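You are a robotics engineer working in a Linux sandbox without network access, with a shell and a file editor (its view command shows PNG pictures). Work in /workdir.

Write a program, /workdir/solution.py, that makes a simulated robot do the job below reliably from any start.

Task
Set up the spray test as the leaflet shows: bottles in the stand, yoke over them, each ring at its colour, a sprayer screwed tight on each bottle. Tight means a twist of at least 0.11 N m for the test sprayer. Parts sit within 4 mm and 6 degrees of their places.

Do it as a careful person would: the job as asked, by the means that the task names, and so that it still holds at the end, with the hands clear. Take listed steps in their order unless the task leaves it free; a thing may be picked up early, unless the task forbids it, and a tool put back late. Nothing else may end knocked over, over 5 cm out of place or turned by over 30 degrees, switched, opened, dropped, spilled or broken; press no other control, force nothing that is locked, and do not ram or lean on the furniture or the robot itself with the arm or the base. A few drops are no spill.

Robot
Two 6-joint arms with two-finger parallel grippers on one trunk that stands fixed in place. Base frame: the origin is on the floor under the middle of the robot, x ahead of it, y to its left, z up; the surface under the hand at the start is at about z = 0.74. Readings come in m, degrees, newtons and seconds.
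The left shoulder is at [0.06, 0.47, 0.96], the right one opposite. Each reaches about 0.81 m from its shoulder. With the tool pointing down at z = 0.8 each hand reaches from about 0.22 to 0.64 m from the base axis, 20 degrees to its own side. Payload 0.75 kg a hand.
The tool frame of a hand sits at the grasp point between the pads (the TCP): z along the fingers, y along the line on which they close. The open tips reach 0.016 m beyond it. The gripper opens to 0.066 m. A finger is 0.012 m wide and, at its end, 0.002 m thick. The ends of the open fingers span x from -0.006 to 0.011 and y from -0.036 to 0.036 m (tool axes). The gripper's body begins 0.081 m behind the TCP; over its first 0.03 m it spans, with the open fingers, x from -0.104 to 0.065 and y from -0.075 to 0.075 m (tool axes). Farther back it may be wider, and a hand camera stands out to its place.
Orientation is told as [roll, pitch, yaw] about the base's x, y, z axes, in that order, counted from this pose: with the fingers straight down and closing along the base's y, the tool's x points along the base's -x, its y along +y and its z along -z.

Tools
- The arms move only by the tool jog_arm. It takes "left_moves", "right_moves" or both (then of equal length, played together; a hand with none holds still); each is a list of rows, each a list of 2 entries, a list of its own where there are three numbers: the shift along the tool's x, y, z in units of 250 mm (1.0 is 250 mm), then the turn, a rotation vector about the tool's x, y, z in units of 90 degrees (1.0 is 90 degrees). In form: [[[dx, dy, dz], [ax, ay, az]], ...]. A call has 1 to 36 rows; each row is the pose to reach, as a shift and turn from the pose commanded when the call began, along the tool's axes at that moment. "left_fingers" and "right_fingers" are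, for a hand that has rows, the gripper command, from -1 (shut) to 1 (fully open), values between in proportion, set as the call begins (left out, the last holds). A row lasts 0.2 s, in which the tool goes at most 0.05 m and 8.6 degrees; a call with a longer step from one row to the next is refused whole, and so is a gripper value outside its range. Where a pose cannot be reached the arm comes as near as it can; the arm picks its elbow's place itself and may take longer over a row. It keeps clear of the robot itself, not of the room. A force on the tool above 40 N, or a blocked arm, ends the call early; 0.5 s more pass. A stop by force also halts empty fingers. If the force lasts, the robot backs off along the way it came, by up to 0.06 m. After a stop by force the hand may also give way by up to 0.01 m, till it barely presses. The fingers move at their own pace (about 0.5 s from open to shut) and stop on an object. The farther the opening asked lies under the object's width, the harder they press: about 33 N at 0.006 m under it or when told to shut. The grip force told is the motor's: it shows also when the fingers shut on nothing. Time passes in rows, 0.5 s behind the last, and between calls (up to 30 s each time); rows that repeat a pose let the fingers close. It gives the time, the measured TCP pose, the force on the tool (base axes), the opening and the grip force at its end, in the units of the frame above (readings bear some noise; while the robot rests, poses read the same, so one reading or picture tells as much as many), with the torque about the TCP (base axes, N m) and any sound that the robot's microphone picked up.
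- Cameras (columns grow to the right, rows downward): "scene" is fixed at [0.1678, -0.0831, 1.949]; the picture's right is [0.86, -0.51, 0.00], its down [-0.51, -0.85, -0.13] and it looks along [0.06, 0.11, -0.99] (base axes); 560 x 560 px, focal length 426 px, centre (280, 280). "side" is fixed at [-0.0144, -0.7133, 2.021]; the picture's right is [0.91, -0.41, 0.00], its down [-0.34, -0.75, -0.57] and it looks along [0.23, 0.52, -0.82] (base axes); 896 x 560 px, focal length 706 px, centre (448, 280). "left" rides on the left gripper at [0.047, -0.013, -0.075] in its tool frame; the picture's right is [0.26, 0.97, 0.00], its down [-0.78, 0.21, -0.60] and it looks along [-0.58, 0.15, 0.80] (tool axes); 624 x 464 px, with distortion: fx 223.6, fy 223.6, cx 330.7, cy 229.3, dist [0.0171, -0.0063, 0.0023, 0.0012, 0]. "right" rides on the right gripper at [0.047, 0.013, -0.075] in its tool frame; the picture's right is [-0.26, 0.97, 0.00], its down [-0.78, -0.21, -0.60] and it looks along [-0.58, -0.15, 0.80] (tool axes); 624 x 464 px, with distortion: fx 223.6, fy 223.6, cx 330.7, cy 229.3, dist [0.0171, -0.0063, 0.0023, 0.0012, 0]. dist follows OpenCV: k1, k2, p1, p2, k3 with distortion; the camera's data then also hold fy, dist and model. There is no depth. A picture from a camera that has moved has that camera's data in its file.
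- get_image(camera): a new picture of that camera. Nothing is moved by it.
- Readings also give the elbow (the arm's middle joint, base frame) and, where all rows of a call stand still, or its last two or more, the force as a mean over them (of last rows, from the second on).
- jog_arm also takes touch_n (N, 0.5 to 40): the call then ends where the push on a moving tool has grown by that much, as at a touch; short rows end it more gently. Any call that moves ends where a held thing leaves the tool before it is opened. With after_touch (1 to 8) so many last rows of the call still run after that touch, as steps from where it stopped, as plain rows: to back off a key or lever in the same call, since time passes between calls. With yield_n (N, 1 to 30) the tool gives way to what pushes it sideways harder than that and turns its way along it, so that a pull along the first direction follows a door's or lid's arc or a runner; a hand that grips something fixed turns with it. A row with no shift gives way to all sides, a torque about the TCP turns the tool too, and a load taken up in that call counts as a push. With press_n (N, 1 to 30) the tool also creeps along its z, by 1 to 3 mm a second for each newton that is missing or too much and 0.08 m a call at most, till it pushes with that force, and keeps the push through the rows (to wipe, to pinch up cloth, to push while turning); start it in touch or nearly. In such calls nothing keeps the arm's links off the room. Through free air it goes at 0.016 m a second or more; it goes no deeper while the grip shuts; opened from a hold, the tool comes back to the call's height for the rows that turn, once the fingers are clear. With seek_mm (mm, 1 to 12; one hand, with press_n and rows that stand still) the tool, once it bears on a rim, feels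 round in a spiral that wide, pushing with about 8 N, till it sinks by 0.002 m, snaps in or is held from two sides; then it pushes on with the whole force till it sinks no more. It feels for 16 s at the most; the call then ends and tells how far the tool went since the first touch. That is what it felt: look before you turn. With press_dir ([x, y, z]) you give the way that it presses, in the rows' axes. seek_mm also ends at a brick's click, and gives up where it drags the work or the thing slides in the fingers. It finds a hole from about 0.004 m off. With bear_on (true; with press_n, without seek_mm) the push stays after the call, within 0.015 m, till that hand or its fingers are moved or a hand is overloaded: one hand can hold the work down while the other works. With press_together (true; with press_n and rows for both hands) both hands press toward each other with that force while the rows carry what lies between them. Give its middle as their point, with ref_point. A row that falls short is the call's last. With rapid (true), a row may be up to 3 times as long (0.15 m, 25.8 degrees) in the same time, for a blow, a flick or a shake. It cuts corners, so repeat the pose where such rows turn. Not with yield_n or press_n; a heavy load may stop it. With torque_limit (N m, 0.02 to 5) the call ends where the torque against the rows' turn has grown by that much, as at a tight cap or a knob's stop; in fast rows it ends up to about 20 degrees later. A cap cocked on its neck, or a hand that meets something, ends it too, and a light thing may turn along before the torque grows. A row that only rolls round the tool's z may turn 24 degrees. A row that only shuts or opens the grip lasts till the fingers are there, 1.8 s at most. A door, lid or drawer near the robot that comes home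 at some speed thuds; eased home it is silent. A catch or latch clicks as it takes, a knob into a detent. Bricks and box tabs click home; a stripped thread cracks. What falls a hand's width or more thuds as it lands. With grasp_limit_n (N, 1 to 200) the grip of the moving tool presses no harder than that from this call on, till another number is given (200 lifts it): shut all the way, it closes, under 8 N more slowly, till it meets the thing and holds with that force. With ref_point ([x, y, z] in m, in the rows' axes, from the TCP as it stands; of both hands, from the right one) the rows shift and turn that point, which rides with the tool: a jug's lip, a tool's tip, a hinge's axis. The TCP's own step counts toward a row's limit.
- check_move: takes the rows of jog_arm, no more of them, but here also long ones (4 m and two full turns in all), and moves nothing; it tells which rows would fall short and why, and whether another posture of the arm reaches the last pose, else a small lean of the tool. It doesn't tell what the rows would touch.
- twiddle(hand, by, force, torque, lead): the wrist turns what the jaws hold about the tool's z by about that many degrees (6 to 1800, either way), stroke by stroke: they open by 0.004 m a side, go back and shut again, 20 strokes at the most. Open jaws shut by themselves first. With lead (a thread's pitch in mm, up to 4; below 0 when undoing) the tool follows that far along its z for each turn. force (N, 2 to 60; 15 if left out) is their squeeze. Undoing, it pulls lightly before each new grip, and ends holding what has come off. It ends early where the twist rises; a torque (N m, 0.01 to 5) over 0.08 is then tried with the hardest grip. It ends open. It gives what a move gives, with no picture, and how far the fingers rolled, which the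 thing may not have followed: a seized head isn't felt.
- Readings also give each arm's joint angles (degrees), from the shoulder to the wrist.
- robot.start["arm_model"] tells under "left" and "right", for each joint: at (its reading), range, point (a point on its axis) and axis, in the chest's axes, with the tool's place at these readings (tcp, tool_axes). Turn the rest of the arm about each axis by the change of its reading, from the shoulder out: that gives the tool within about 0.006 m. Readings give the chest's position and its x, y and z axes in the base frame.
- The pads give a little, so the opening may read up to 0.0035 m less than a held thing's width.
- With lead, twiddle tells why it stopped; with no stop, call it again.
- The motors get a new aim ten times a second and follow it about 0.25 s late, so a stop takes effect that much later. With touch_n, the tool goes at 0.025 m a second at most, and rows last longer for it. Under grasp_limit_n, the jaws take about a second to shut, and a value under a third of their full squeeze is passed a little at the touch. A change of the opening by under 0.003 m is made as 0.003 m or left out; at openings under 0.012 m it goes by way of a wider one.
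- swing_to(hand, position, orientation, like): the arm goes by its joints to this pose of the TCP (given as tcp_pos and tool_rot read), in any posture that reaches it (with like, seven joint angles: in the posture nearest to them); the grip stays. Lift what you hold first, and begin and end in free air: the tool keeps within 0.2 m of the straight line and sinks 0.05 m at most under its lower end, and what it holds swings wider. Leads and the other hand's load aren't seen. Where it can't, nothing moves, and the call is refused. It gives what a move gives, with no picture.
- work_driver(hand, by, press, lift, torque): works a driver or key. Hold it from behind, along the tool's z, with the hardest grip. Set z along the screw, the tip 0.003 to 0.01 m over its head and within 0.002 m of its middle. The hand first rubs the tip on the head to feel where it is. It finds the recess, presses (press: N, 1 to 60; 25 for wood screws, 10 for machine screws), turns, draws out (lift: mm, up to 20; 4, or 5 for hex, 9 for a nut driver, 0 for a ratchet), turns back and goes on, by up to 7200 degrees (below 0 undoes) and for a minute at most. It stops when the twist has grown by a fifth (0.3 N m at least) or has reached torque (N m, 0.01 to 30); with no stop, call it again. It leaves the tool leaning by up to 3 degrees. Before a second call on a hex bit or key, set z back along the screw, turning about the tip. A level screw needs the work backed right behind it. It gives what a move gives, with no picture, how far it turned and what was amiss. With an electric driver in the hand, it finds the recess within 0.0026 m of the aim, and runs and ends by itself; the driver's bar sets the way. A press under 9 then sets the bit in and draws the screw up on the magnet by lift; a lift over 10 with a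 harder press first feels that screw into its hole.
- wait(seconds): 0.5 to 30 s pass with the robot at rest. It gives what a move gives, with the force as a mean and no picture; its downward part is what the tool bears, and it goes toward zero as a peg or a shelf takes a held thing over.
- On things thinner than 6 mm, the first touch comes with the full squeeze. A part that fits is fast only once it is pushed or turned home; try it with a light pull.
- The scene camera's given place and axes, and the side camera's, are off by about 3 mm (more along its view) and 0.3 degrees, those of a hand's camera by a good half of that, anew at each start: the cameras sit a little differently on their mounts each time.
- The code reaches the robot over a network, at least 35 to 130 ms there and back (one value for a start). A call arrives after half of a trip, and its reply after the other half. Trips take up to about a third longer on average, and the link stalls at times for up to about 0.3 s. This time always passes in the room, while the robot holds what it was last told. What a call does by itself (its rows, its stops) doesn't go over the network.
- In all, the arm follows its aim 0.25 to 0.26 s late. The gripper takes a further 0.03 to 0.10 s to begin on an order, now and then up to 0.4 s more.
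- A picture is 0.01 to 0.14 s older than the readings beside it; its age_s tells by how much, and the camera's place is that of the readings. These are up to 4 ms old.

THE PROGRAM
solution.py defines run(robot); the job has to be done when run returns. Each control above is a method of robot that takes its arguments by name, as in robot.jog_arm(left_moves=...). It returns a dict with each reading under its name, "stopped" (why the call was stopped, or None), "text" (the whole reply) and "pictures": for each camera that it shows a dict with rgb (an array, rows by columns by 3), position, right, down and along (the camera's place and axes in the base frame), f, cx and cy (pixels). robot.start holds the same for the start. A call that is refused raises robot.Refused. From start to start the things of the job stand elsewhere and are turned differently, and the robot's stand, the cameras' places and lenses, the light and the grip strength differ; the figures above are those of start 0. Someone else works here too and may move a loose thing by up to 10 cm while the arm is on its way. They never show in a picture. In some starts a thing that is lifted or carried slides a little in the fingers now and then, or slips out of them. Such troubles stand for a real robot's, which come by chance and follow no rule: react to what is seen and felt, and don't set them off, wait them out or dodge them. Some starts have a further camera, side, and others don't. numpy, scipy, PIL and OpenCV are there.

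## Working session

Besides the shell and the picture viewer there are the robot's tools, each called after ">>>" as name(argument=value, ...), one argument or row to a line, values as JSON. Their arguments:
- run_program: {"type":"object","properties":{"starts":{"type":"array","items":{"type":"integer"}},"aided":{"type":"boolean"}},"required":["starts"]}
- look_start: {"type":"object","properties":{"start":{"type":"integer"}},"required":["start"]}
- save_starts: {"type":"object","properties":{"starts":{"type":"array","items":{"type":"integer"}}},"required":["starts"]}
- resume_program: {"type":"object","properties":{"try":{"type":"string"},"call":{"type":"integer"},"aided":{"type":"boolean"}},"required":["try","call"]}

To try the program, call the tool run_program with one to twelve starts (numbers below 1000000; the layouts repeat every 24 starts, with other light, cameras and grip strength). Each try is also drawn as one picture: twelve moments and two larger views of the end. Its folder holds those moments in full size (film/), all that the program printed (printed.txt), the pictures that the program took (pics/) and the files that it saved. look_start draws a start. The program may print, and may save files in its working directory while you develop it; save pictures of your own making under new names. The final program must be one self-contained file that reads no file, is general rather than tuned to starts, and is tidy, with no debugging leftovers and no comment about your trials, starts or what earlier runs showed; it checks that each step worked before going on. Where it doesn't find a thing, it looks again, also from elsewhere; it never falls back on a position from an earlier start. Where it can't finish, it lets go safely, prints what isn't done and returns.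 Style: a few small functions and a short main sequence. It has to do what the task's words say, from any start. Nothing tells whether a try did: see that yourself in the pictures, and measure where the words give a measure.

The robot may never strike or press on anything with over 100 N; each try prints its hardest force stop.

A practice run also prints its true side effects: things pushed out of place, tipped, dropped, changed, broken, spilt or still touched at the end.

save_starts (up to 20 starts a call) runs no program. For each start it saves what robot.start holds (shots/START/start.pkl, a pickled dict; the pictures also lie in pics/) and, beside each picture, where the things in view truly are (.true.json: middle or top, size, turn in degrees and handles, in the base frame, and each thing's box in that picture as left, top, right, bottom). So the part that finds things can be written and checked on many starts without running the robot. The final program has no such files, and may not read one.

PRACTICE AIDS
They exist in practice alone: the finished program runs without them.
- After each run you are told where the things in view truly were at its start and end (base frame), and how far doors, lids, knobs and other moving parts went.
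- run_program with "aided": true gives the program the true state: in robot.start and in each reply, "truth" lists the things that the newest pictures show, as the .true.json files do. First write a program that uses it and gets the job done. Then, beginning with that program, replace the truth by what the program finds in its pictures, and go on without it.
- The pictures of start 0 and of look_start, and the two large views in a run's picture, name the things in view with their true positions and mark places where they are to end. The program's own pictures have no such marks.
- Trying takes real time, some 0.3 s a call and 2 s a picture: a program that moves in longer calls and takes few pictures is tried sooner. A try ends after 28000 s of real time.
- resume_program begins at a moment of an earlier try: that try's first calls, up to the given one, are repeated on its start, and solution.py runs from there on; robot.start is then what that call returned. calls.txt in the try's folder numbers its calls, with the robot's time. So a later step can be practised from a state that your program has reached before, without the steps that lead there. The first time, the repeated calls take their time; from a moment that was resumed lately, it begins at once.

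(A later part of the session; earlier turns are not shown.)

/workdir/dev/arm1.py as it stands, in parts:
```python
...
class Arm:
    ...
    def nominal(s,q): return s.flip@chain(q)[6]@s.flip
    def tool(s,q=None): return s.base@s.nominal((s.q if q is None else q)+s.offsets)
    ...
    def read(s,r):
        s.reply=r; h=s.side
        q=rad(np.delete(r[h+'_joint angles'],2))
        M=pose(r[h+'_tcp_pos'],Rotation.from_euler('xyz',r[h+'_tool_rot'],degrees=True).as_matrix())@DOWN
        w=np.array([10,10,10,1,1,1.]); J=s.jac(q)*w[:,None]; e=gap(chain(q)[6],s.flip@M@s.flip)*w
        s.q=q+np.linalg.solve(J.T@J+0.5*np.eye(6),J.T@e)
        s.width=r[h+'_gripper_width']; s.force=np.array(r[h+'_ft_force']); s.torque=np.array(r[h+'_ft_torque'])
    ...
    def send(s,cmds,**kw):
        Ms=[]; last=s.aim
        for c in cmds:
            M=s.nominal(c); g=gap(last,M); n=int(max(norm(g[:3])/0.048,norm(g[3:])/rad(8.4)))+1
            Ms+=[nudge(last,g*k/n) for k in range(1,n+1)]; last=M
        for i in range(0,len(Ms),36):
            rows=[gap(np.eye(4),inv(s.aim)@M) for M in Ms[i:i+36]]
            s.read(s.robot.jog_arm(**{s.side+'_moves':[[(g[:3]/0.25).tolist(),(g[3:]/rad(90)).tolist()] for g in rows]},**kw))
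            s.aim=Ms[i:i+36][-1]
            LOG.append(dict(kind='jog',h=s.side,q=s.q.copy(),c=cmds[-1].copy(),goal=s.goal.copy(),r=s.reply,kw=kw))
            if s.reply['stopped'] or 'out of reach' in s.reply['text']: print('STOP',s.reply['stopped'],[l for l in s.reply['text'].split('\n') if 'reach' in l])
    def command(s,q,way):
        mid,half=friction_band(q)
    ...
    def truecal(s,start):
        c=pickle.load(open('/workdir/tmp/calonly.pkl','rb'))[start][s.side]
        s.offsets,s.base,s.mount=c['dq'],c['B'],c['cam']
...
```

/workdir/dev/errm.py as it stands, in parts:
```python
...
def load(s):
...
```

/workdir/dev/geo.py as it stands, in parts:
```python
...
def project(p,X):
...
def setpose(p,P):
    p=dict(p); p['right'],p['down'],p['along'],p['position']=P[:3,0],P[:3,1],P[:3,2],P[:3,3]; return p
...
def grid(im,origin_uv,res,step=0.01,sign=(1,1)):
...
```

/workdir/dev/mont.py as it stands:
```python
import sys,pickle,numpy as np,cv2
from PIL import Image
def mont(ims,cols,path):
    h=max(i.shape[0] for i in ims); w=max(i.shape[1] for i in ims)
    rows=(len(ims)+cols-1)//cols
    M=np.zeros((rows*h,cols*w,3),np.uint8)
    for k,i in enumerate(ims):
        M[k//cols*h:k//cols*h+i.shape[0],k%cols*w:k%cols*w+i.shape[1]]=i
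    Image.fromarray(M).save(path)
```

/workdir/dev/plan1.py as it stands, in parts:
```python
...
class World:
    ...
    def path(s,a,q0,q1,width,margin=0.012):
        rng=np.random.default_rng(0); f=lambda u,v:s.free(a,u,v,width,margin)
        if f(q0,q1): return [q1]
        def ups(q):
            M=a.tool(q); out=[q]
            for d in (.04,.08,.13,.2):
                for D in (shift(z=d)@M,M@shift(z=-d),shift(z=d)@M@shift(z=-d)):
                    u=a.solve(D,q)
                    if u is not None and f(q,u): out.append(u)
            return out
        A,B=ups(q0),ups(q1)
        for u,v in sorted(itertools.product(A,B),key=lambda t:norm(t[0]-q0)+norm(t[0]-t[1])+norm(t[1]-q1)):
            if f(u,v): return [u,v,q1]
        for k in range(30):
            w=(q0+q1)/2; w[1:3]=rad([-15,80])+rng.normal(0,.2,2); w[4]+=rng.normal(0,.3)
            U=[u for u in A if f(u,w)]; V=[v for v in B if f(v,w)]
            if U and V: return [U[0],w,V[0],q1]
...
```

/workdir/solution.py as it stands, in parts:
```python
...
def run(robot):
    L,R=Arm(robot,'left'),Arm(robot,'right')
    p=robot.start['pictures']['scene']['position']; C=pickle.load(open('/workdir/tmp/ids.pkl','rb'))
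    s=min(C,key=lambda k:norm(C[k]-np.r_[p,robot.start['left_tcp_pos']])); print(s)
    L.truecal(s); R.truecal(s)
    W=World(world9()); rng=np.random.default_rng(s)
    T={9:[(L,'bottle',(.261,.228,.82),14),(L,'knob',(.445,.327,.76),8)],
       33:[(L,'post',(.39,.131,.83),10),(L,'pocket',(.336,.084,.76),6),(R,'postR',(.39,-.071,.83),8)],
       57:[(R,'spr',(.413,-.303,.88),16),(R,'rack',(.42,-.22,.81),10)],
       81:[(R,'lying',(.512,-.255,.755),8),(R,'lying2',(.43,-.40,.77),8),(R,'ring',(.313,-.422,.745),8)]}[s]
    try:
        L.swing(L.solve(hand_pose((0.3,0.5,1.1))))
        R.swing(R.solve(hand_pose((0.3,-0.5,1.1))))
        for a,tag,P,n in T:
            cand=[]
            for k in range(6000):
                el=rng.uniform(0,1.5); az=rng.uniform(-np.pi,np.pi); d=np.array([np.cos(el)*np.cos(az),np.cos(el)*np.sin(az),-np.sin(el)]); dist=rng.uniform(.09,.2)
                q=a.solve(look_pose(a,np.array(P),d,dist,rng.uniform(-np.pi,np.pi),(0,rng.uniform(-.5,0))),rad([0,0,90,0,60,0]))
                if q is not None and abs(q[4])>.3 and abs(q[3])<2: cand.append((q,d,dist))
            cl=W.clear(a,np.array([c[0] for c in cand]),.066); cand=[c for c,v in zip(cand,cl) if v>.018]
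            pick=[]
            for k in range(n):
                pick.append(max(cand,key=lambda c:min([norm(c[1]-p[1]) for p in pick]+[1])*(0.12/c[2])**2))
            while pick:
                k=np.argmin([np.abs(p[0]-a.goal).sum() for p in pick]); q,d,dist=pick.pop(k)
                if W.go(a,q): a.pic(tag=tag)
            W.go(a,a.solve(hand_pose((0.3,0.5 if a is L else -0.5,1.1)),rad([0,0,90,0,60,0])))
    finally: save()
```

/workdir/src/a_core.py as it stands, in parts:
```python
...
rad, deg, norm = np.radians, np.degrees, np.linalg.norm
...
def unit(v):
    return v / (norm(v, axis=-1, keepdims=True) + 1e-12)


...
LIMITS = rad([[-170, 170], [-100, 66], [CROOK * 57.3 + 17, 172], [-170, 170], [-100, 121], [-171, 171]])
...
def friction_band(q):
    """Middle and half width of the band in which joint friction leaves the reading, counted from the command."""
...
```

>>> run_program(
  starts=[9,33,57,81],
)

```text
start 9: the program ran to its end; ended at 110 s after 50 calls; force stops 0; side effects: none; picture: runs/010_start9/film.png
truly, at the start (base frame, m): neck yoke middle [0.445, 0.327, 0.76], turned -96.0 degrees; square test bottle middle [0.355, 0.538, 0.797], turned -4.0 degrees; blue lane ring middle [0.262, -0.277, 0.745], turned -71.0 degrees; square test bottle middle [0.257, 0.374, 0.797], turned 176.0 degrees; red lane ring middle [0.256, -0.108, 0.745], turned -117.0 degrees; square test bottle middle [0.298, 0.303, 0.797], turned -94.0 degrees; green lane ring middle [0.313, -0.422, 0.745], turned -84.0 degrees; square test bottle middle [0.261, 0.228, 0.797], turned 180.0 degrees; yellow lane ring middle [0.335, -0.247, 0.745], turned -62.0 degrees; test sprayer middle [0.413, -0.138, 0.765], turned -161.0 degrees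; test sprayer middle [0.512, -0.255, 0.754], turned 0.0 degrees; test sprayer middle [0.413, -0.303, 0.837], turned -90.0 degrees; test sprayer middle [0.43, -0.395, 0.771], turned 11.0 degrees
truly, at the end (base frame, m): neck yoke middle [0.445, 0.327, 0.76], turned -96.0 degrees; square test bottle middle [0.355, 0.538, 0.797], turned -4.0 degrees; blue lane ring middle [0.262, -0.277, 0.745], turned -71.0 degrees; square test bottle middle [0.257, 0.374, 0.797], turned 176.0 degrees; red lane ring middle [0.256, -0.108, 0.745], turned -117.0 degrees; square test bottle middle [0.298, 0.303, 0.797], turned -94.0 degrees; green lane ring middle [0.313, -0.422, 0.745], turned -84.0 degrees; square test bottle middle [0.261, 0.228, 0.797], turned 180.0 degrees; yellow lane ring middle [0.335, -0.247, 0.745], turned -62.0 degrees; test sprayer middle [0.413, -0.138, 0.765], turned -161.0 degrees; test sprayer middle [0.512, -0.255, 0.754], turned 0.0 degrees; test sprayer middle [0.413, -0.303, 0.837], turned -90.0 degrees; test sprayer middle [0.43, -0.395, 0.771], turned 11.0 degrees
9

start 33: the program ran to its end; ended at 145 s after 54 calls; force stops 0; side effects: none; picture: runs/010_start33/film.png
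truly, at the start (base frame, m): neck yoke middle [0.445, 0.327, 0.76], turned -96.0 degrees; square test bottle middle [0.355, 0.538, 0.797], turned -4.0 degrees; blue lane ring middle [0.262, -0.277, 0.745], turned -71.0 degrees; square test bottle middle [0.257, 0.374, 0.797], turned 176.0 degrees; red lane ring middle [0.256, -0.108, 0.745], turned -117.0 degrees; square test bottle middle [0.298, 0.303, 0.797], turned -94.0 degrees; green lane ring middle [0.313, -0.422, 0.745], turned -84.0 degrees; square test bottle middle [0.261, 0.228, 0.797], turned 180.0 degrees; yellow lane ring middle [0.335, -0.247, 0.745], turned -62.0 degrees; test sprayer middle [0.413, -0.138, 0.765], turned -161.0 degrees; test sprayer middle [0.512, -0.255, 0.754], turned 0.0 degrees; test sprayer middle [0.413, -0.303, 0.837], turned -90.0 degrees; test sprayer middle [0.43, -0.395, 0.771], turned 11.0 degrees
truly, at the end (base frame, m): neck yoke middle [0.445, 0.327, 0.76], turned -96.0 degrees; square test bottle middle [0.355, 0.538, 0.797], turned -4.0 degrees; blue lane ring middle [0.262, -0.277, 0.745], turned -71.0 degrees; square test bottle middle [0.257, 0.374, 0.797], turned 176.0 degrees; red lane ring middle [0.256, -0.108, 0.745], turned -117.0 degrees; square test bottle middle [0.298, 0.303, 0.797], turned -94.0 degrees; green lane ring middle [0.313, -0.422, 0.745], turned -84.0 degrees; square test bottle middle [0.261, 0.228, 0.797], turned 180.0 degrees; yellow lane ring middle [0.335, -0.247, 0.745], turned -62.0 degrees; test sprayer middle [0.413, -0.138, 0.765], turned -161.0 degrees; test sprayer middle [0.512, -0.255, 0.754], turned 0.0 degrees; test sprayer middle [0.413, -0.303, 0.837], turned -90.0 degrees; test sprayer middle [0.43, -0.395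, 0.771], turned 11.0 degrees
33

start 57: the program ran to its end; ended at 92 s after 60 calls; force stops 0; side effects: none; picture: runs/010_start57/film.png
truly, at the start (base frame, m): neck yoke middle [0.445, 0.327, 0.76], turned -96.0 degrees; square test bottle middle [0.355, 0.538, 0.797], turned -4.0 degrees; blue lane ring middle [0.262, -0.277, 0.745], turned -71.0 degrees; square test bottle middle [0.257, 0.374, 0.797], turned 176.0 degrees; red lane ring middle [0.256, -0.108, 0.745], turned -117.0 degrees; square test bottle middle [0.298, 0.303, 0.797], turned -94.0 degrees; green lane ring middle [0.313, -0.422, 0.745], turned -84.0 degrees; square test bottle middle [0.261, 0.228, 0.797], turned 180.0 degrees; yellow lane ring middle [0.335, -0.247, 0.745], turned -62.0 degrees; test sprayer middle [0.413, -0.138, 0.765], turned -161.0 degrees; test sprayer middle [0.512, -0.255, 0.754], turned 0.0 degrees; test sprayer middle [0.413, -0.303, 0.837], turned -90.0 degrees; test sprayer middle [0.43, -0.395, 0.771], turned 11.0 degrees; leaflet middle [0.668, 0.127, 0.873], turned -85.0 degrees
truly, at the end (base frame, m): neck yoke middle [0.445, 0.327, 0.76], turned -96.0 degrees; square test bottle middle [0.355, 0.538, 0.797], turned -4.0 degrees; blue lane ring middle [0.262, -0.277, 0.745], turned -71.0 degrees; square test bottle middle [0.257, 0.374, 0.797], turned 176.0 degrees; red lane ring middle [0.256, -0.108, 0.745], turned -117.0 degrees; square test bottle middle [0.298, 0.303, 0.797], turned -94.0 degrees; green lane ring middle [0.313, -0.422, 0.745], turned -84.0 degrees; square test bottle middle [0.261, 0.228, 0.797], turned 180.0 degrees; yellow lane ring middle [0.335, -0.247, 0.745], turned -62.0 degrees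; test sprayer middle [0.413, -0.138, 0.765], turned -161.0 degrees; test sprayer middle [0.512, -0.255, 0.754], turned 0.0 degrees; test sprayer middle [0.413, -0.303, 0.837], turned -90.0 degrees; test sprayer middle [0.43, -0.395, 0.771], turned 11.0 degrees
 far as the arm can: row 5 (row 5: joint 5 at its end (1 is at the shoulder); short by 0.008 m and 7.0 degrees)']
STOP None ["right hand out of reach, approached as far as the arm can: row 1 (row 1: the arm would meet the robot's body; short by 0.005 m and 3.0 degrees)"]
STOP None ['right hand out of reach, approached as far as the arm can: row 1 (row 1: joint 5 at its end (1 is at the shoulder); short by 0.017 m and 4.0 degrees)']
STOP None ["right hand out of reach, approached as far as the arm can: row 1 (row 1: the arm would meet the robot's body; short by 0.027 m and 6.0 degrees)"]
STOP None ['right hand out of reach, approached as far as the arm can: row 1 (row 1: joint 5 at its end (1 is at the shoulder); short by 0.011 m and 3.0 degrees)']
STOP None ["right hand out of reach, approached as far as the arm can: row 1 (row 1: the arm would meet the robot's body; short by 0.02 m and 2.0 degrees)"]
STOP None ['right hand out of reach, approached as far as the arm can: row 1 (row 1: joint 5 at its end (1 is at the shoulder); short by 0.031 m and 6.0 degrees)']
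STOP None ["right hand out of reach, approached as far as the arm can: row 4 (row 4: the arm would meet the robot's body; short by 0.003 m and 7.0 degrees)"]
STOP None ["right hand out of reach, approached as far as the arm can: row 2 (row 2: the arm would meet the robot's body; short by 0.037 m and 3.0 degrees)"]
STOP None ["right hand out of reach, approached as far as the arm can: row 9 (row 9: the arm would meet the robot's body; short by 0.037 m and 3.0 degrees)"]
STOP None ["right hand out of reach, approached as far as the arm can: row 3 (row 3: the arm would meet the robot's body; short by 0.026 m and 4.0 degrees)"]
STOP None ["right hand out of reach, approached as far as the arm can: row 1 (row 1: the arm would meet the robot's body; short by 0.027 m and 8.0 degrees)"]
STOP None ["right hand out of reach, approached as far as the arm can: row 1 (row 1: the arm would meet the robot's body; short by 0.016 m and 4.0 degrees)"]
STOP None ["right hand out of reach, approached as far as the arm can: row 1 (row 1: the arm would meet the robot's body; short by 0.039 m and 4.0 degrees)"]
STOP None ["right hand out of reach, approached as far as the arm can: row 1 (row 1: the arm would meet the robot's body; short by 0.01 m and 8.0 degrees)"]
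STOP None ["right hand out of reach, approached as far as the arm can: row 2 (row 2: the arm would meet the robot's body; short by 0.017 m and 1.0 degrees)"]

start 81: the program ran to its end; ended at 149 s after 56 calls; force stops 0; side effects: none; picture: runs/010_start81/film.png
truly, at the start (base frame, m): neck yoke middle [0.445, 0.327, 0.76], turned -96.0 degrees; square test bottle middle [0.355, 0.538, 0.797], turned -4.0 degrees; blue lane ring middle [0.262, -0.277, 0.745], turned -71.0 degrees; square test bottle middle [0.257, 0.374, 0.797], turned 176.0 degrees; red lane ring middle [0.256, -0.108, 0.745], turned -117.0 degrees; square test bottle middle [0.298, 0.303, 0.797], turned -94.0 degrees; green lane ring middle [0.313, -0.422, 0.745], turned -84.0 degrees; square test bottle middle [0.261, 0.228, 0.797], turned 180.0 degrees; yellow lane ring middle [0.335, -0.247, 0.745], turned -62.0 degrees; test sprayer middle [0.413, -0.138, 0.765], turned -161.0 degrees; test sprayer middle [0.512, -0.255, 0.754], turned 0.0 degrees; test sprayer middle [0.413, -0.303, 0.837], turned -90.0 degrees; test sprayer middle [0.43, -0.395, 0.771], turned 11.0 degrees; leaflet middle [0.669, 0.127, 0.873], turned -85.0 degrees
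truly, at the end (base frame, m): neck yoke middle [0.445, 0.327, 0.76], turned -96.0 degrees; square test bottle middle [0.355, 0.538, 0.797], turned -4.0 degrees; blue lane ring middle [0.262, -0.277, 0.745], turned -71.0 degrees; square test bottle middle [0.257, 0.374, 0.797], turned 176.0 degrees; red lane ring middle [0.256, -0.108, 0.745], turned -117.0 degrees; square test bottle middle [0.298, 0.303, 0.797], turned -94.0 degrees; green lane ring middle [0.313, -0.422, 0.745], turned -84.0 degrees; square test bottle middle [0.261, 0.228, 0.797], turned 180.0 degrees; yellow lane ring middle [0.335, -0.247, 0.745], turned -62.0 degrees; test sprayer middle [0.413, -0.138, 0.765], turned -161.0 degrees; test sprayer middle [0.512, -0.255, 0.754], turned 0.0 degrees; test sprayer middle [0.413, -0.303, 0.837], turned -90.0 degrees; test sprayer middle [0.43, -0.395, 0.771], turned 11.0 degrees
81
```

```bash
cd /workdir/dev; head -5 ../runs/010_start57/printed.txt; cat > /tmp/a.py <<'E'
import sys; sys.path.insert(0,'/workdir/dev')
from plan1 import *
L=pickle.load(open('/workdir/runs/010_start57/log.pkl','rb'))
for e in L:
    if e['kind']=='jog': print(deg(e['goal']).round(0),deg(e['q']).round(0), 'reach' in e['r']['text'])
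E
python /tmp/a.py
```

```text
57
STOP None ['right hand out of reach, approached as far as the arm can: row 10 (row 10: joint 5 at its end (1 is at the shoulder); short by 0.026 m and 2.0 degrees)']
STOP None ['right hand out of reach, approached as far as the arm can: row 5 (row 5: joint 5 at its end (1 is at the shoulder); short by 0.034 m and 1.0 degrees)']
STOP None ['right hand out of reach, approached as far as the arm can: row 5 (row 5: joint 5 at its end (1 is at the shoulder); short by 0.008 m and 7.0 degrees)']
STOP None ["right hand out of reach, approached as far as the arm can: row 1 (row 1: the arm would meet the robot's body; short by 0.005 m and 3.0 degrees)"]
[26. 11. 98. -2. 70. 26.] [27. 11. 98. -2. 71. 26.] False
[ -2.  21. 101.  39.  80.  73.] [ -2.  21. 101.  39.  80.  73.] False
[-13.  27. 115.  63.  80.  38.] [-13.  26. 115.  63.  80.  38.] False
[  7.   2. 115.  34.  56. -46.] [  7.   2. 114.  34.  56. -46.] False
[ 27. -14. 141. -14.  20. -26.] [ 27. -14. 142. -15.  20. -25.] False
[ 51.   5. 121. -52.  58.  73.] [ 51.   5. 120. -52.  58.  72.] False
[ 53.  38.  82. -39.  99. 124.] [ 53.  38.  82. -40.  99. 124.] False
[ 39.  55.  46. -22. 118. 147.] [ 39.  55.  46. -22. 118. 147.] False
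[  6.  57.  46.  38. 120. 165.] [ 28.   9.  68.  -2. 126. 153.] True
[  6.  42.  68.  43. 108.  95.] [ 29.  -4.  81.   7. 119.  90.] False
[ 21.   7. 101.   7.  73. 161.] [ 63. -35. 112. -34.  96. 165.] False
[  40.   24.   85.  -18.   95. -161.] [ 80. -22. 116. -50. 116. -83.] False
[  40.   24.   85.  -18.   95. -161.] [  81.  -17.  122.  -53.  114. -152.] False
[  54.    9.  123.  -63.   58. -131.] [ 100.  -39.  156.  -83.   96. -153.] False
[ -14.   23.  118.   72.   84. -139.] [ 135.  -28.  147.  -62.  125. -139.] True
[  -6.   47.   74.   52.  113. -131.] [ 124.   -6.  156.  -69.  125. -121.] True
[-17.  10. 148. -82. -71.  26.] [ 124.   -6.  156.  -69.  125. -121.] True
[-17.  10. 148. -82. -71.  26.] [ 124.   -6.  156.  -69.  125. -121.] True
[ -8. -22. 104.   2.  97.  -6.] [ 124.   -6.  156.  -69.  125. -121.] True
[ 37.  17. 102.  -2.  55. -63.] [ 124.   -5.  156.  -69.  125. -121.] True
[ 57.  12. 127. -59.  37. -62.] [ 122.   -5.  156.  -72.  125. -122.] True
[ 59.  11. 138. -99.  38.  62.] [ 122.   -5.  156.  -72.  125. -122.] True
[ 72.  30. 118. -72.  72. 166.] [ 121.  -13.  157.  -82.  121. -120.] True
[34. 30. 78.  1. 80. 67.] [ 121.  -13.  157.  -81.  120. -122.] True
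[ 40.  52.  48. -10. 110. 119.] [ 115.  -30.  144.  -75.  107. -100.] False
[ 14.  51.  60.  35. 103. 149.] [145.  25. 133. -48. 118. -43.] True
[ 36.  48.  57.  -9. 106. -76.] [144.  26. 132. -48. 118. -45.] True
[ 36.  48.  57.  -9. 106. -76.] [144.  26. 132. -48. 118. -45.] True
[  60.   26.  104.  -44.   69. -160.] [144.  26. 132. -48. 118. -45.] True
[ 50.   8. 141.  69. -29.  37.] [144.  26. 132. -48. 118. -45.] True
[ 50.   8. 141.  69. -29.  37.] [144.  26. 132. -48. 118. -45.] True
[ -8. -22. 104.   2.  97.  -6.] [151.  28. 128. -39. 124. -41.] True
```

```bash
cd /workdir/dev
cat > meas.py <<'E'
from arm1 import *
from geo import *
from mont import mont
class _R: start=pickle.load(open('/workdir/shots/9/start.pkl','rb'))
def views(run,s,tag=None):
    L=pickle.load(open(f'/workdir/runs/{run}_start{s}/log.pkl','rb')); out=[]
    for e in L:
        if e['kind']=='pic' and e['c'] in('left','right') and (tag is None or e['tag']==tag):
            a=Arm(_R,e['c']); a.truecal(s); p=setpose(e['p'],a.tool(e['q'])@a.mount); p['tag']=e['tag']; p['tool']=a.tool(e['q']); p['truth']=e.get('truth'); out.append(p)
    return out
def rect(p,o,eu,ev,ur,vr,res,step=0.01,gamma=1):
    us=np.arange(ur[0],ur[1],res); vs=np.arange(vr[1],vr[0],-res); U,V=np.meshgrid(us,vs)
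    uv=(project(p,np.array(o)+U[...,None]*eu+V[...,None]*ev)-0.5).astype(np.float32)
    im=cv2.remap(p['rgb'],uv[...,0],uv[...,1],cv2.INTER_CUBIC); im=(255*(im/255.)**gamma).astype(np.uint8)
    return grid(im,(ur[0],vr[1]),res,step,(1,-1))
def facing(p,o,ur,vr,res,**k):
    d=unit((np.array(o)-p['position'])*[1,1,0]); return rect(p,o,np.cross(d,Z),Z,ur,vr,res,**k)
def elev(p,o):
    d=p['position']-o; return round(deg(np.arctan2(d[2],norm(d[:2])))),round(deg(np.arctan2(d[1],d[0]))),round(norm(d)*1000)
E
cat > /tmp/a.py <<'E'
import sys; sys.path.insert(0,'/workdir/dev')
from meas import *
V=views('010',9,'bottle'); o=np.array([.261,.228,.82]); print([elev(p,o) for p in V])
V.sort(key=lambda p:elev(p,o)[0])
mont([V[k]['rgb'] for k in(0,1,2,5,9,13)],3,'/workdir/tmp/a.png')
E
python /tmp/a.py
```

```text
[(74, -52, 127), (55, -80, 142), (27, -89, 129), (49, -121, 141), (72, -150, 142), (46, -169, 155), (64, 129, 155), (68, 54, 152), (20, 25, 146), (37, -51, 136), (7, -61, 153), (40, 67, 147), (50, -4, 138), (13, -7, 153)]
```

View /workdir/tmp/a.png

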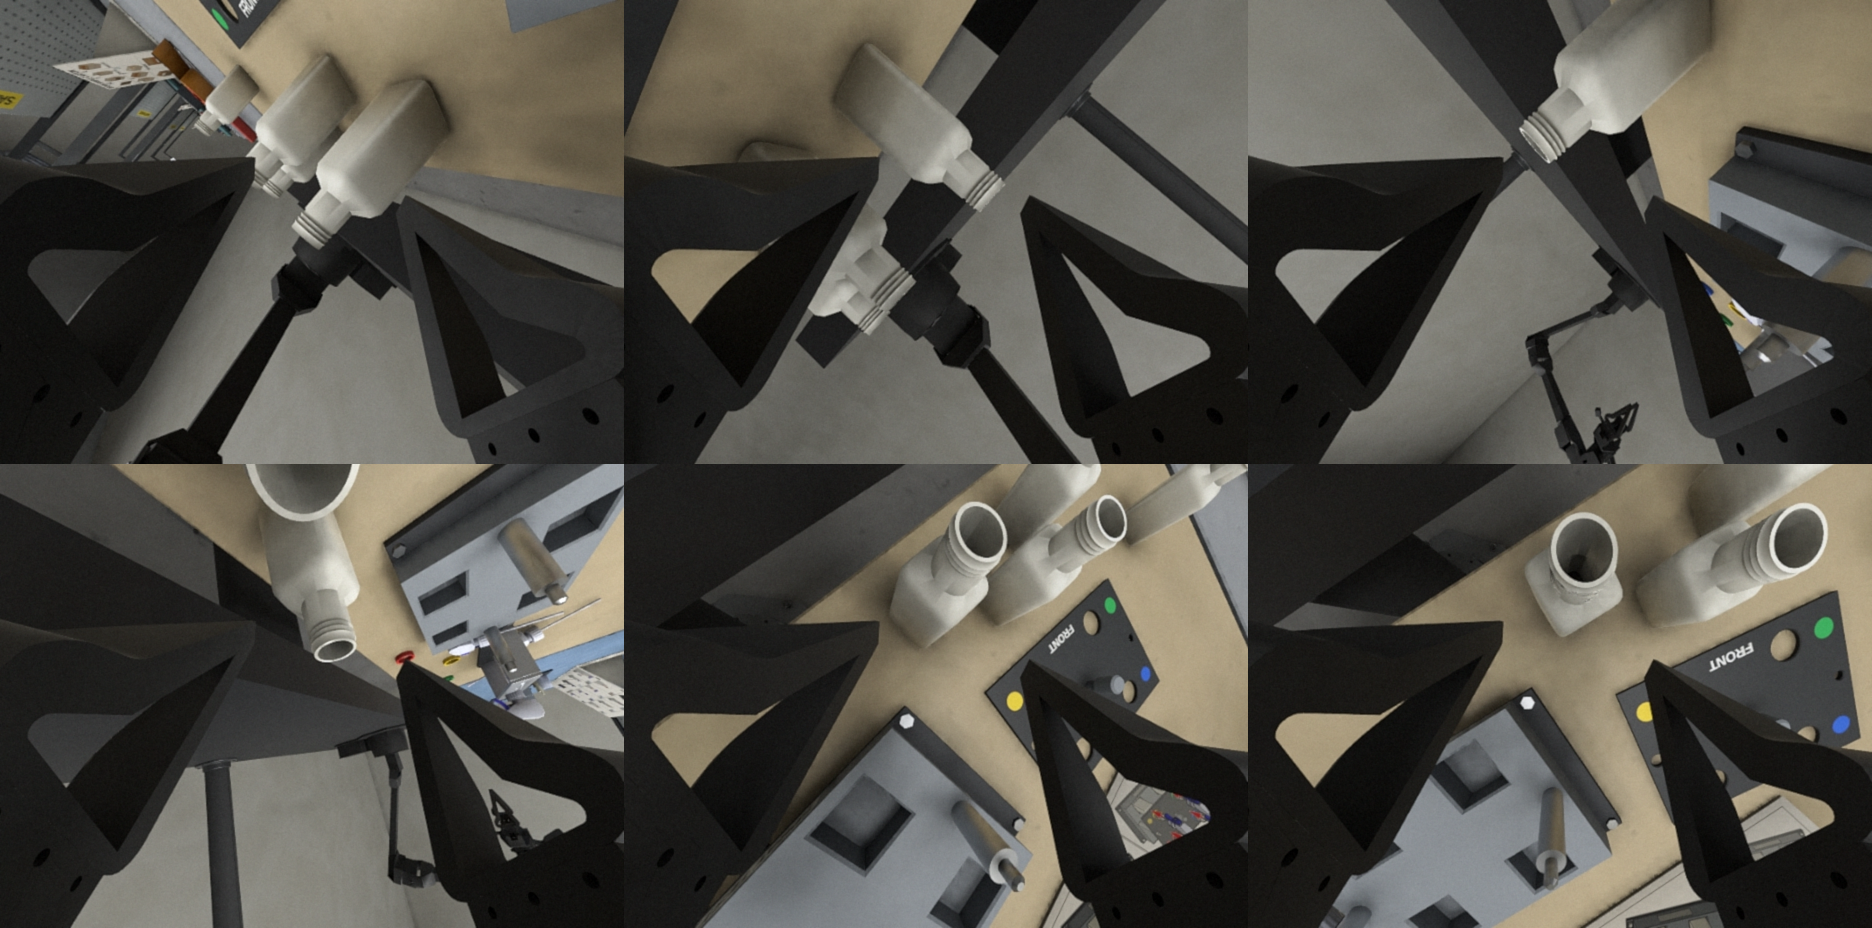

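```bash
cd /workdir/dev; cat > /tmp/a.py <<'E'
import sys; sys.path.insert(0,'/workdir/dev')
from meas import *
V=views('010',9,'bottle'); o=np.array([.261,.228,.82])
V.sort(key=lambda p:elev(p,o)[0]); o=np.array([.261,.228,.74])
ims=[facing(V[k],o,(-.04,.04),(-.01,.125),0.0002) for k in(0,1,3)]
ims+=[np.vstack([rect(V[k],o+[0,0,z],-Y,X,(-.04,.04),(-.03,.03),0.0002) for k,z in kk]) for kk in(((13,.114),(12,.114)),((11,.114),(7,.114)))]
mont(ims,5,'/workdir/tmp/a.png')
V=views('010',33,'post'); o=np.array([.39,.131,.83]); V.sort(key=lambda p:elev(p,o)[0]); print([elev(p,o) for p in V]); o[2]=.74
ims=[facing(V[k],o,(-.02,.02),(0,.125),0.0002) for k in(0,1,2)]
V=views('010',33,'postR'); o=np.array([.39,-.071,.83]); V.sort(key=lambda p:elev(p,o)[0]); print([elev(p,o) for p in V]); o[2]=.74
ims+=[facing(V[k],o,(-.02,.02),(0,.125),0.0002) for k in(0,1,2)]
V=views('010',9,'knob'); o=np.array([.445,.327,.76]); V.sort(key=lambda p:elev(p,o)[0]); print([elev(p,o) for p in V]); o[2]=.74
ims+=[np.vstack([facing(V[k],o,(-.02,.02),(-.01,.05),0.0002,gamma=.6) for k in kk]) for kk in((0,1),(2,3))]
mont(ims,8,'/workdir/tmp/b.png')
E
python /tmp/a.py
```

```text
[(5, 62, 120), (16, -139, 102), (18, -106, 93), (19, 108, 96), (34, -175, 99), (45, -30, 108), (58, -98, 93), (61, 65, 93), (74, 164, 95), (78, -8, 97)]
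[(10, 148, 103), (18, -122, 112), (43, 76, 97), (45, -159, 92), (50, -90, 93), (58, 155, 91), (68, 96, 103), (81, -23, 99)]
[(24, 39, 150), (28, 105, 160), (42, -96, 145), (47, 136, 148), (53, 62, 131), (65, -14, 134), (74, 126, 131), (75, -109, 137)]
```

View /workdir/tmp/a.png

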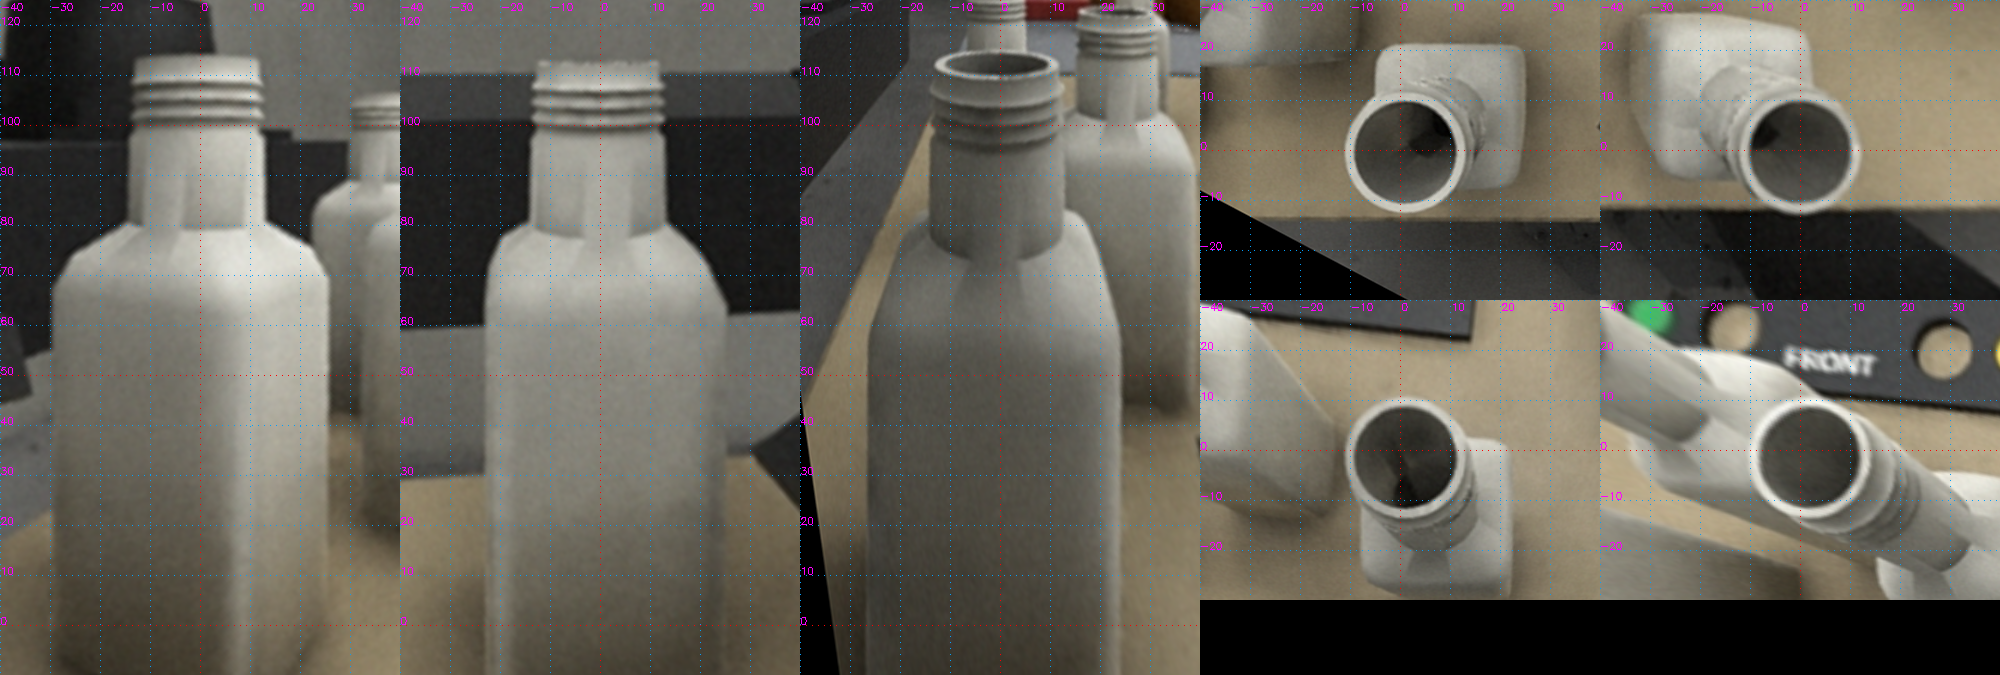

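View /workdir/tmp/b.png

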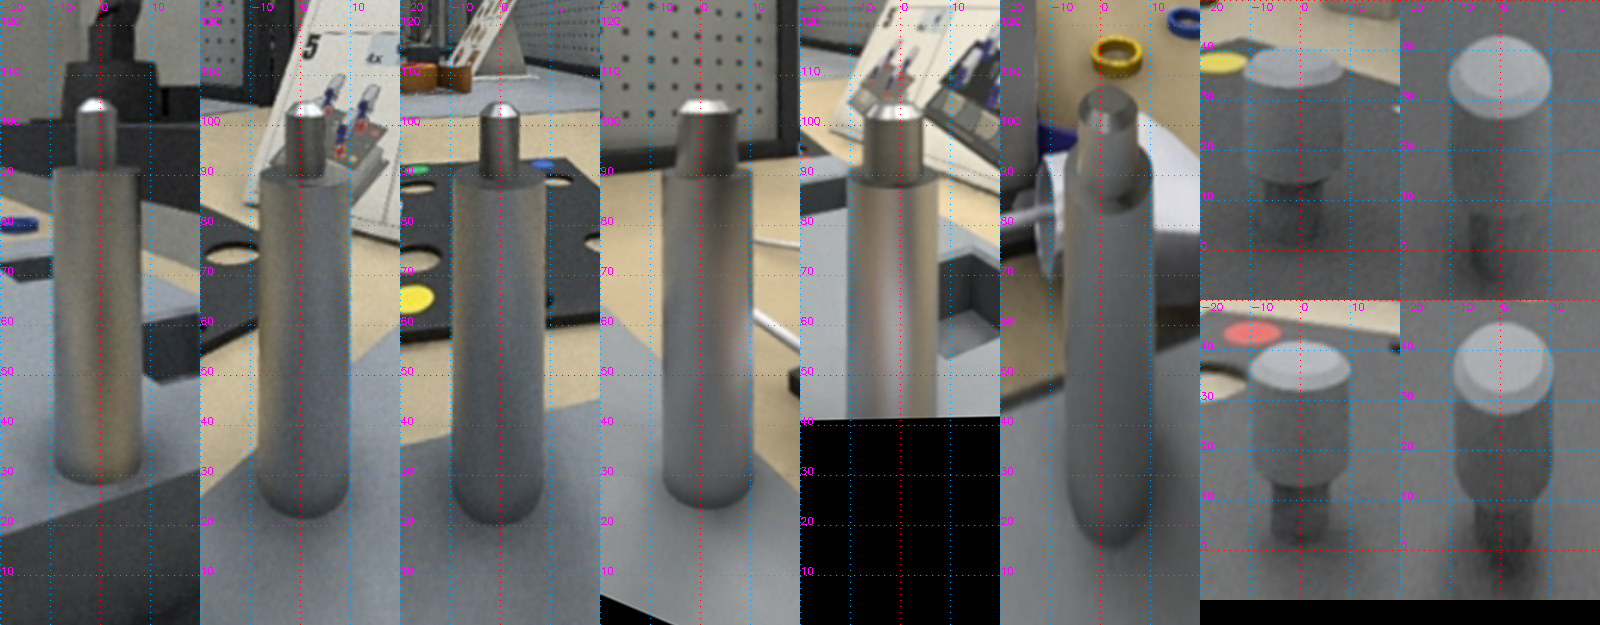

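```bash
cd /workdir/dev; cat > /tmp/a.py <<'E'
import sys; sys.path.insert(0,'/workdir/dev')
from meas import *
V=views('010',81,'lying')+views('010',81,'lying2')+views('010',57)[:7]
mont([V[k]['rgb'] for k in(0,2,4,6,9,12,16,17,18,19,20,21)],3,'/workdir/tmp/a.png')
E
python /tmp/a.py
```

```text
(no output)
```

View /workdir/tmp/a.png

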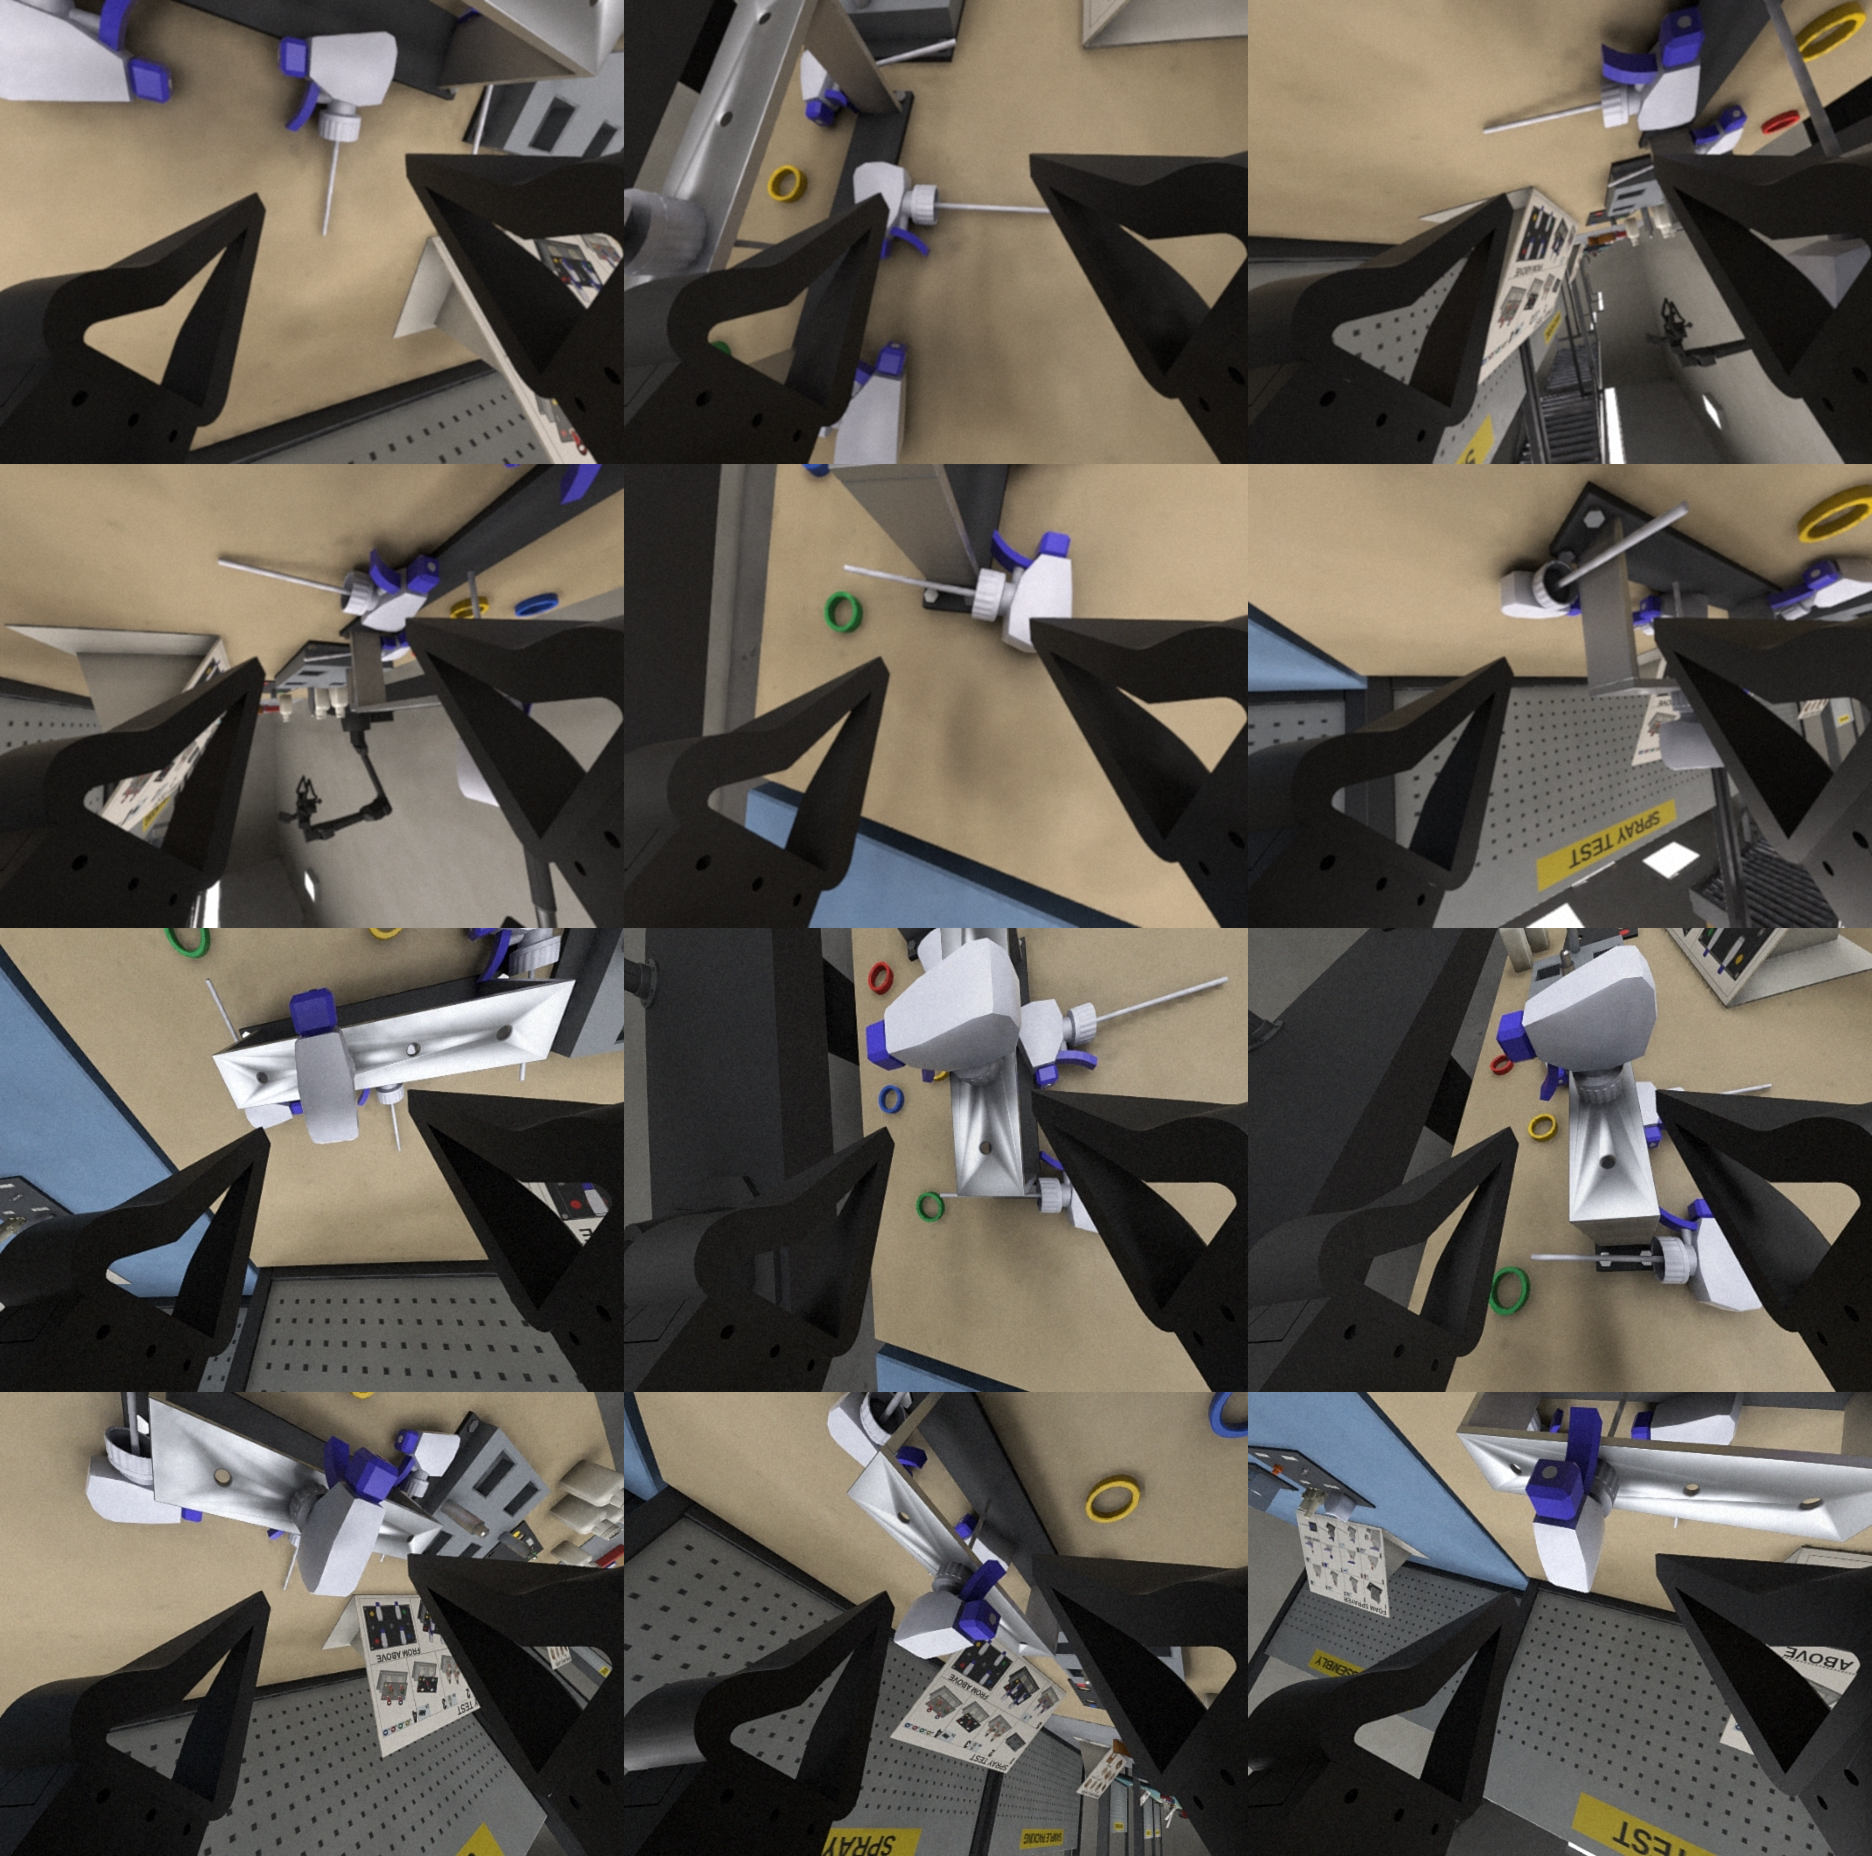

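```bash
cd /workdir/dev; python - <<'E'
import re
s=open('plan1.py').read()
s=s.replace("w[4]+=rng.normal(0,.3)","w[4]+=rng.normal(0,.3); w=np.clip(w,*LIMITS.T)")
open('plan1.py','w').write(s)
s=open('arm1.py').read()
s=s.replace("""if 'reach' in l])
""","""if 'reach' in l]); s.aim=s.nominal(s.q-friction_band(s.q)[0]); s.goal=s.q.copy(); return
""")
open('arm1.py','w').write(s)
s=open('../solution.py').read()
s=s.replace("57:[(R,'spr',(.413,-.303,.88),16),(R,'rack',(.42,-.22,.81),10)]","57:[(R,'spr',(.413,-.303,.88),22),(R,'rack',(.42,-.22,.81),8)]")
s=s.replace("el=rng.uniform(0,1.5)","el=rng.uniform(-.2,1.5)").replace("range(6000)","range(20000)").replace("abs(q[3])<2:","abs(q[3])<2 and q[4]<2:")
open('../solution.py','w').write(s)
E
```

```text
(no output)
```

>>> run_program(
  starts=[57],
)

```text
start 57: the program ran to its end; ended at 173 s after 63 calls; force stops 0; side effects: none; picture: runs/011_start57/film.png
truly, at the start (base frame, m): neck yoke middle [0.445, 0.327, 0.76], turned -96.0 degrees; square test bottle middle [0.355, 0.538, 0.797], turned -4.0 degrees; blue lane ring middle [0.262, -0.277, 0.745], turned -71.0 degrees; square test bottle middle [0.257, 0.374, 0.797], turned 176.0 degrees; red lane ring middle [0.256, -0.108, 0.745], turned -117.0 degrees; square test bottle middle [0.298, 0.303, 0.797], turned -94.0 degrees; green lane ring middle [0.313, -0.422, 0.745], turned -84.0 degrees; square test bottle middle [0.261, 0.228, 0.797], turned 180.0 degrees; yellow lane ring middle [0.335, -0.247, 0.745], turned -62.0 degrees; test sprayer middle [0.413, -0.138, 0.765], turned -161.0 degrees; test sprayer middle [0.512, -0.255, 0.754], turned 0.0 degrees; test sprayer middle [0.413, -0.303, 0.837], turned -90.0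 degrees; test sprayer middle [0.43, -0.395, 0.771], turned 11.0 degrees; leaflet middle [0.668, 0.127, 0.873], turned -85.0 degrees
truly, at the end (base frame, m): neck yoke middle [0.445, 0.327, 0.76], turned -96.0 degrees; square test bottle middle [0.355, 0.538, 0.797], turned -4.0 degrees; blue lane ring middle [0.262, -0.277, 0.745], turned -71.0 degrees; square test bottle middle [0.257, 0.374, 0.797], turned 176.0 degrees; red lane ring middle [0.256, -0.108, 0.745], turned -117.0 degrees; square test bottle middle [0.298, 0.303, 0.797], turned -94.0 degrees; green lane ring middle [0.313, -0.422, 0.745], turned -84.0 degrees; square test bottle middle [0.261, 0.228, 0.797], turned 180.0 degrees; yellow lane ring middle [0.335, -0.247, 0.745], turned -62.0 degrees; test sprayer middle [0.413, -0.138, 0.765], turned -161.0 degrees; test sprayer middle [0.512, -0.255, 0.754], turned 0.0 degrees; test sprayer middle [0.413, -0.303, 0.837], turned -90.0 degrees; test sprayer middle [0.43, -0.395, 0.771], turned 11.0 degrees
57
no path
no path
```

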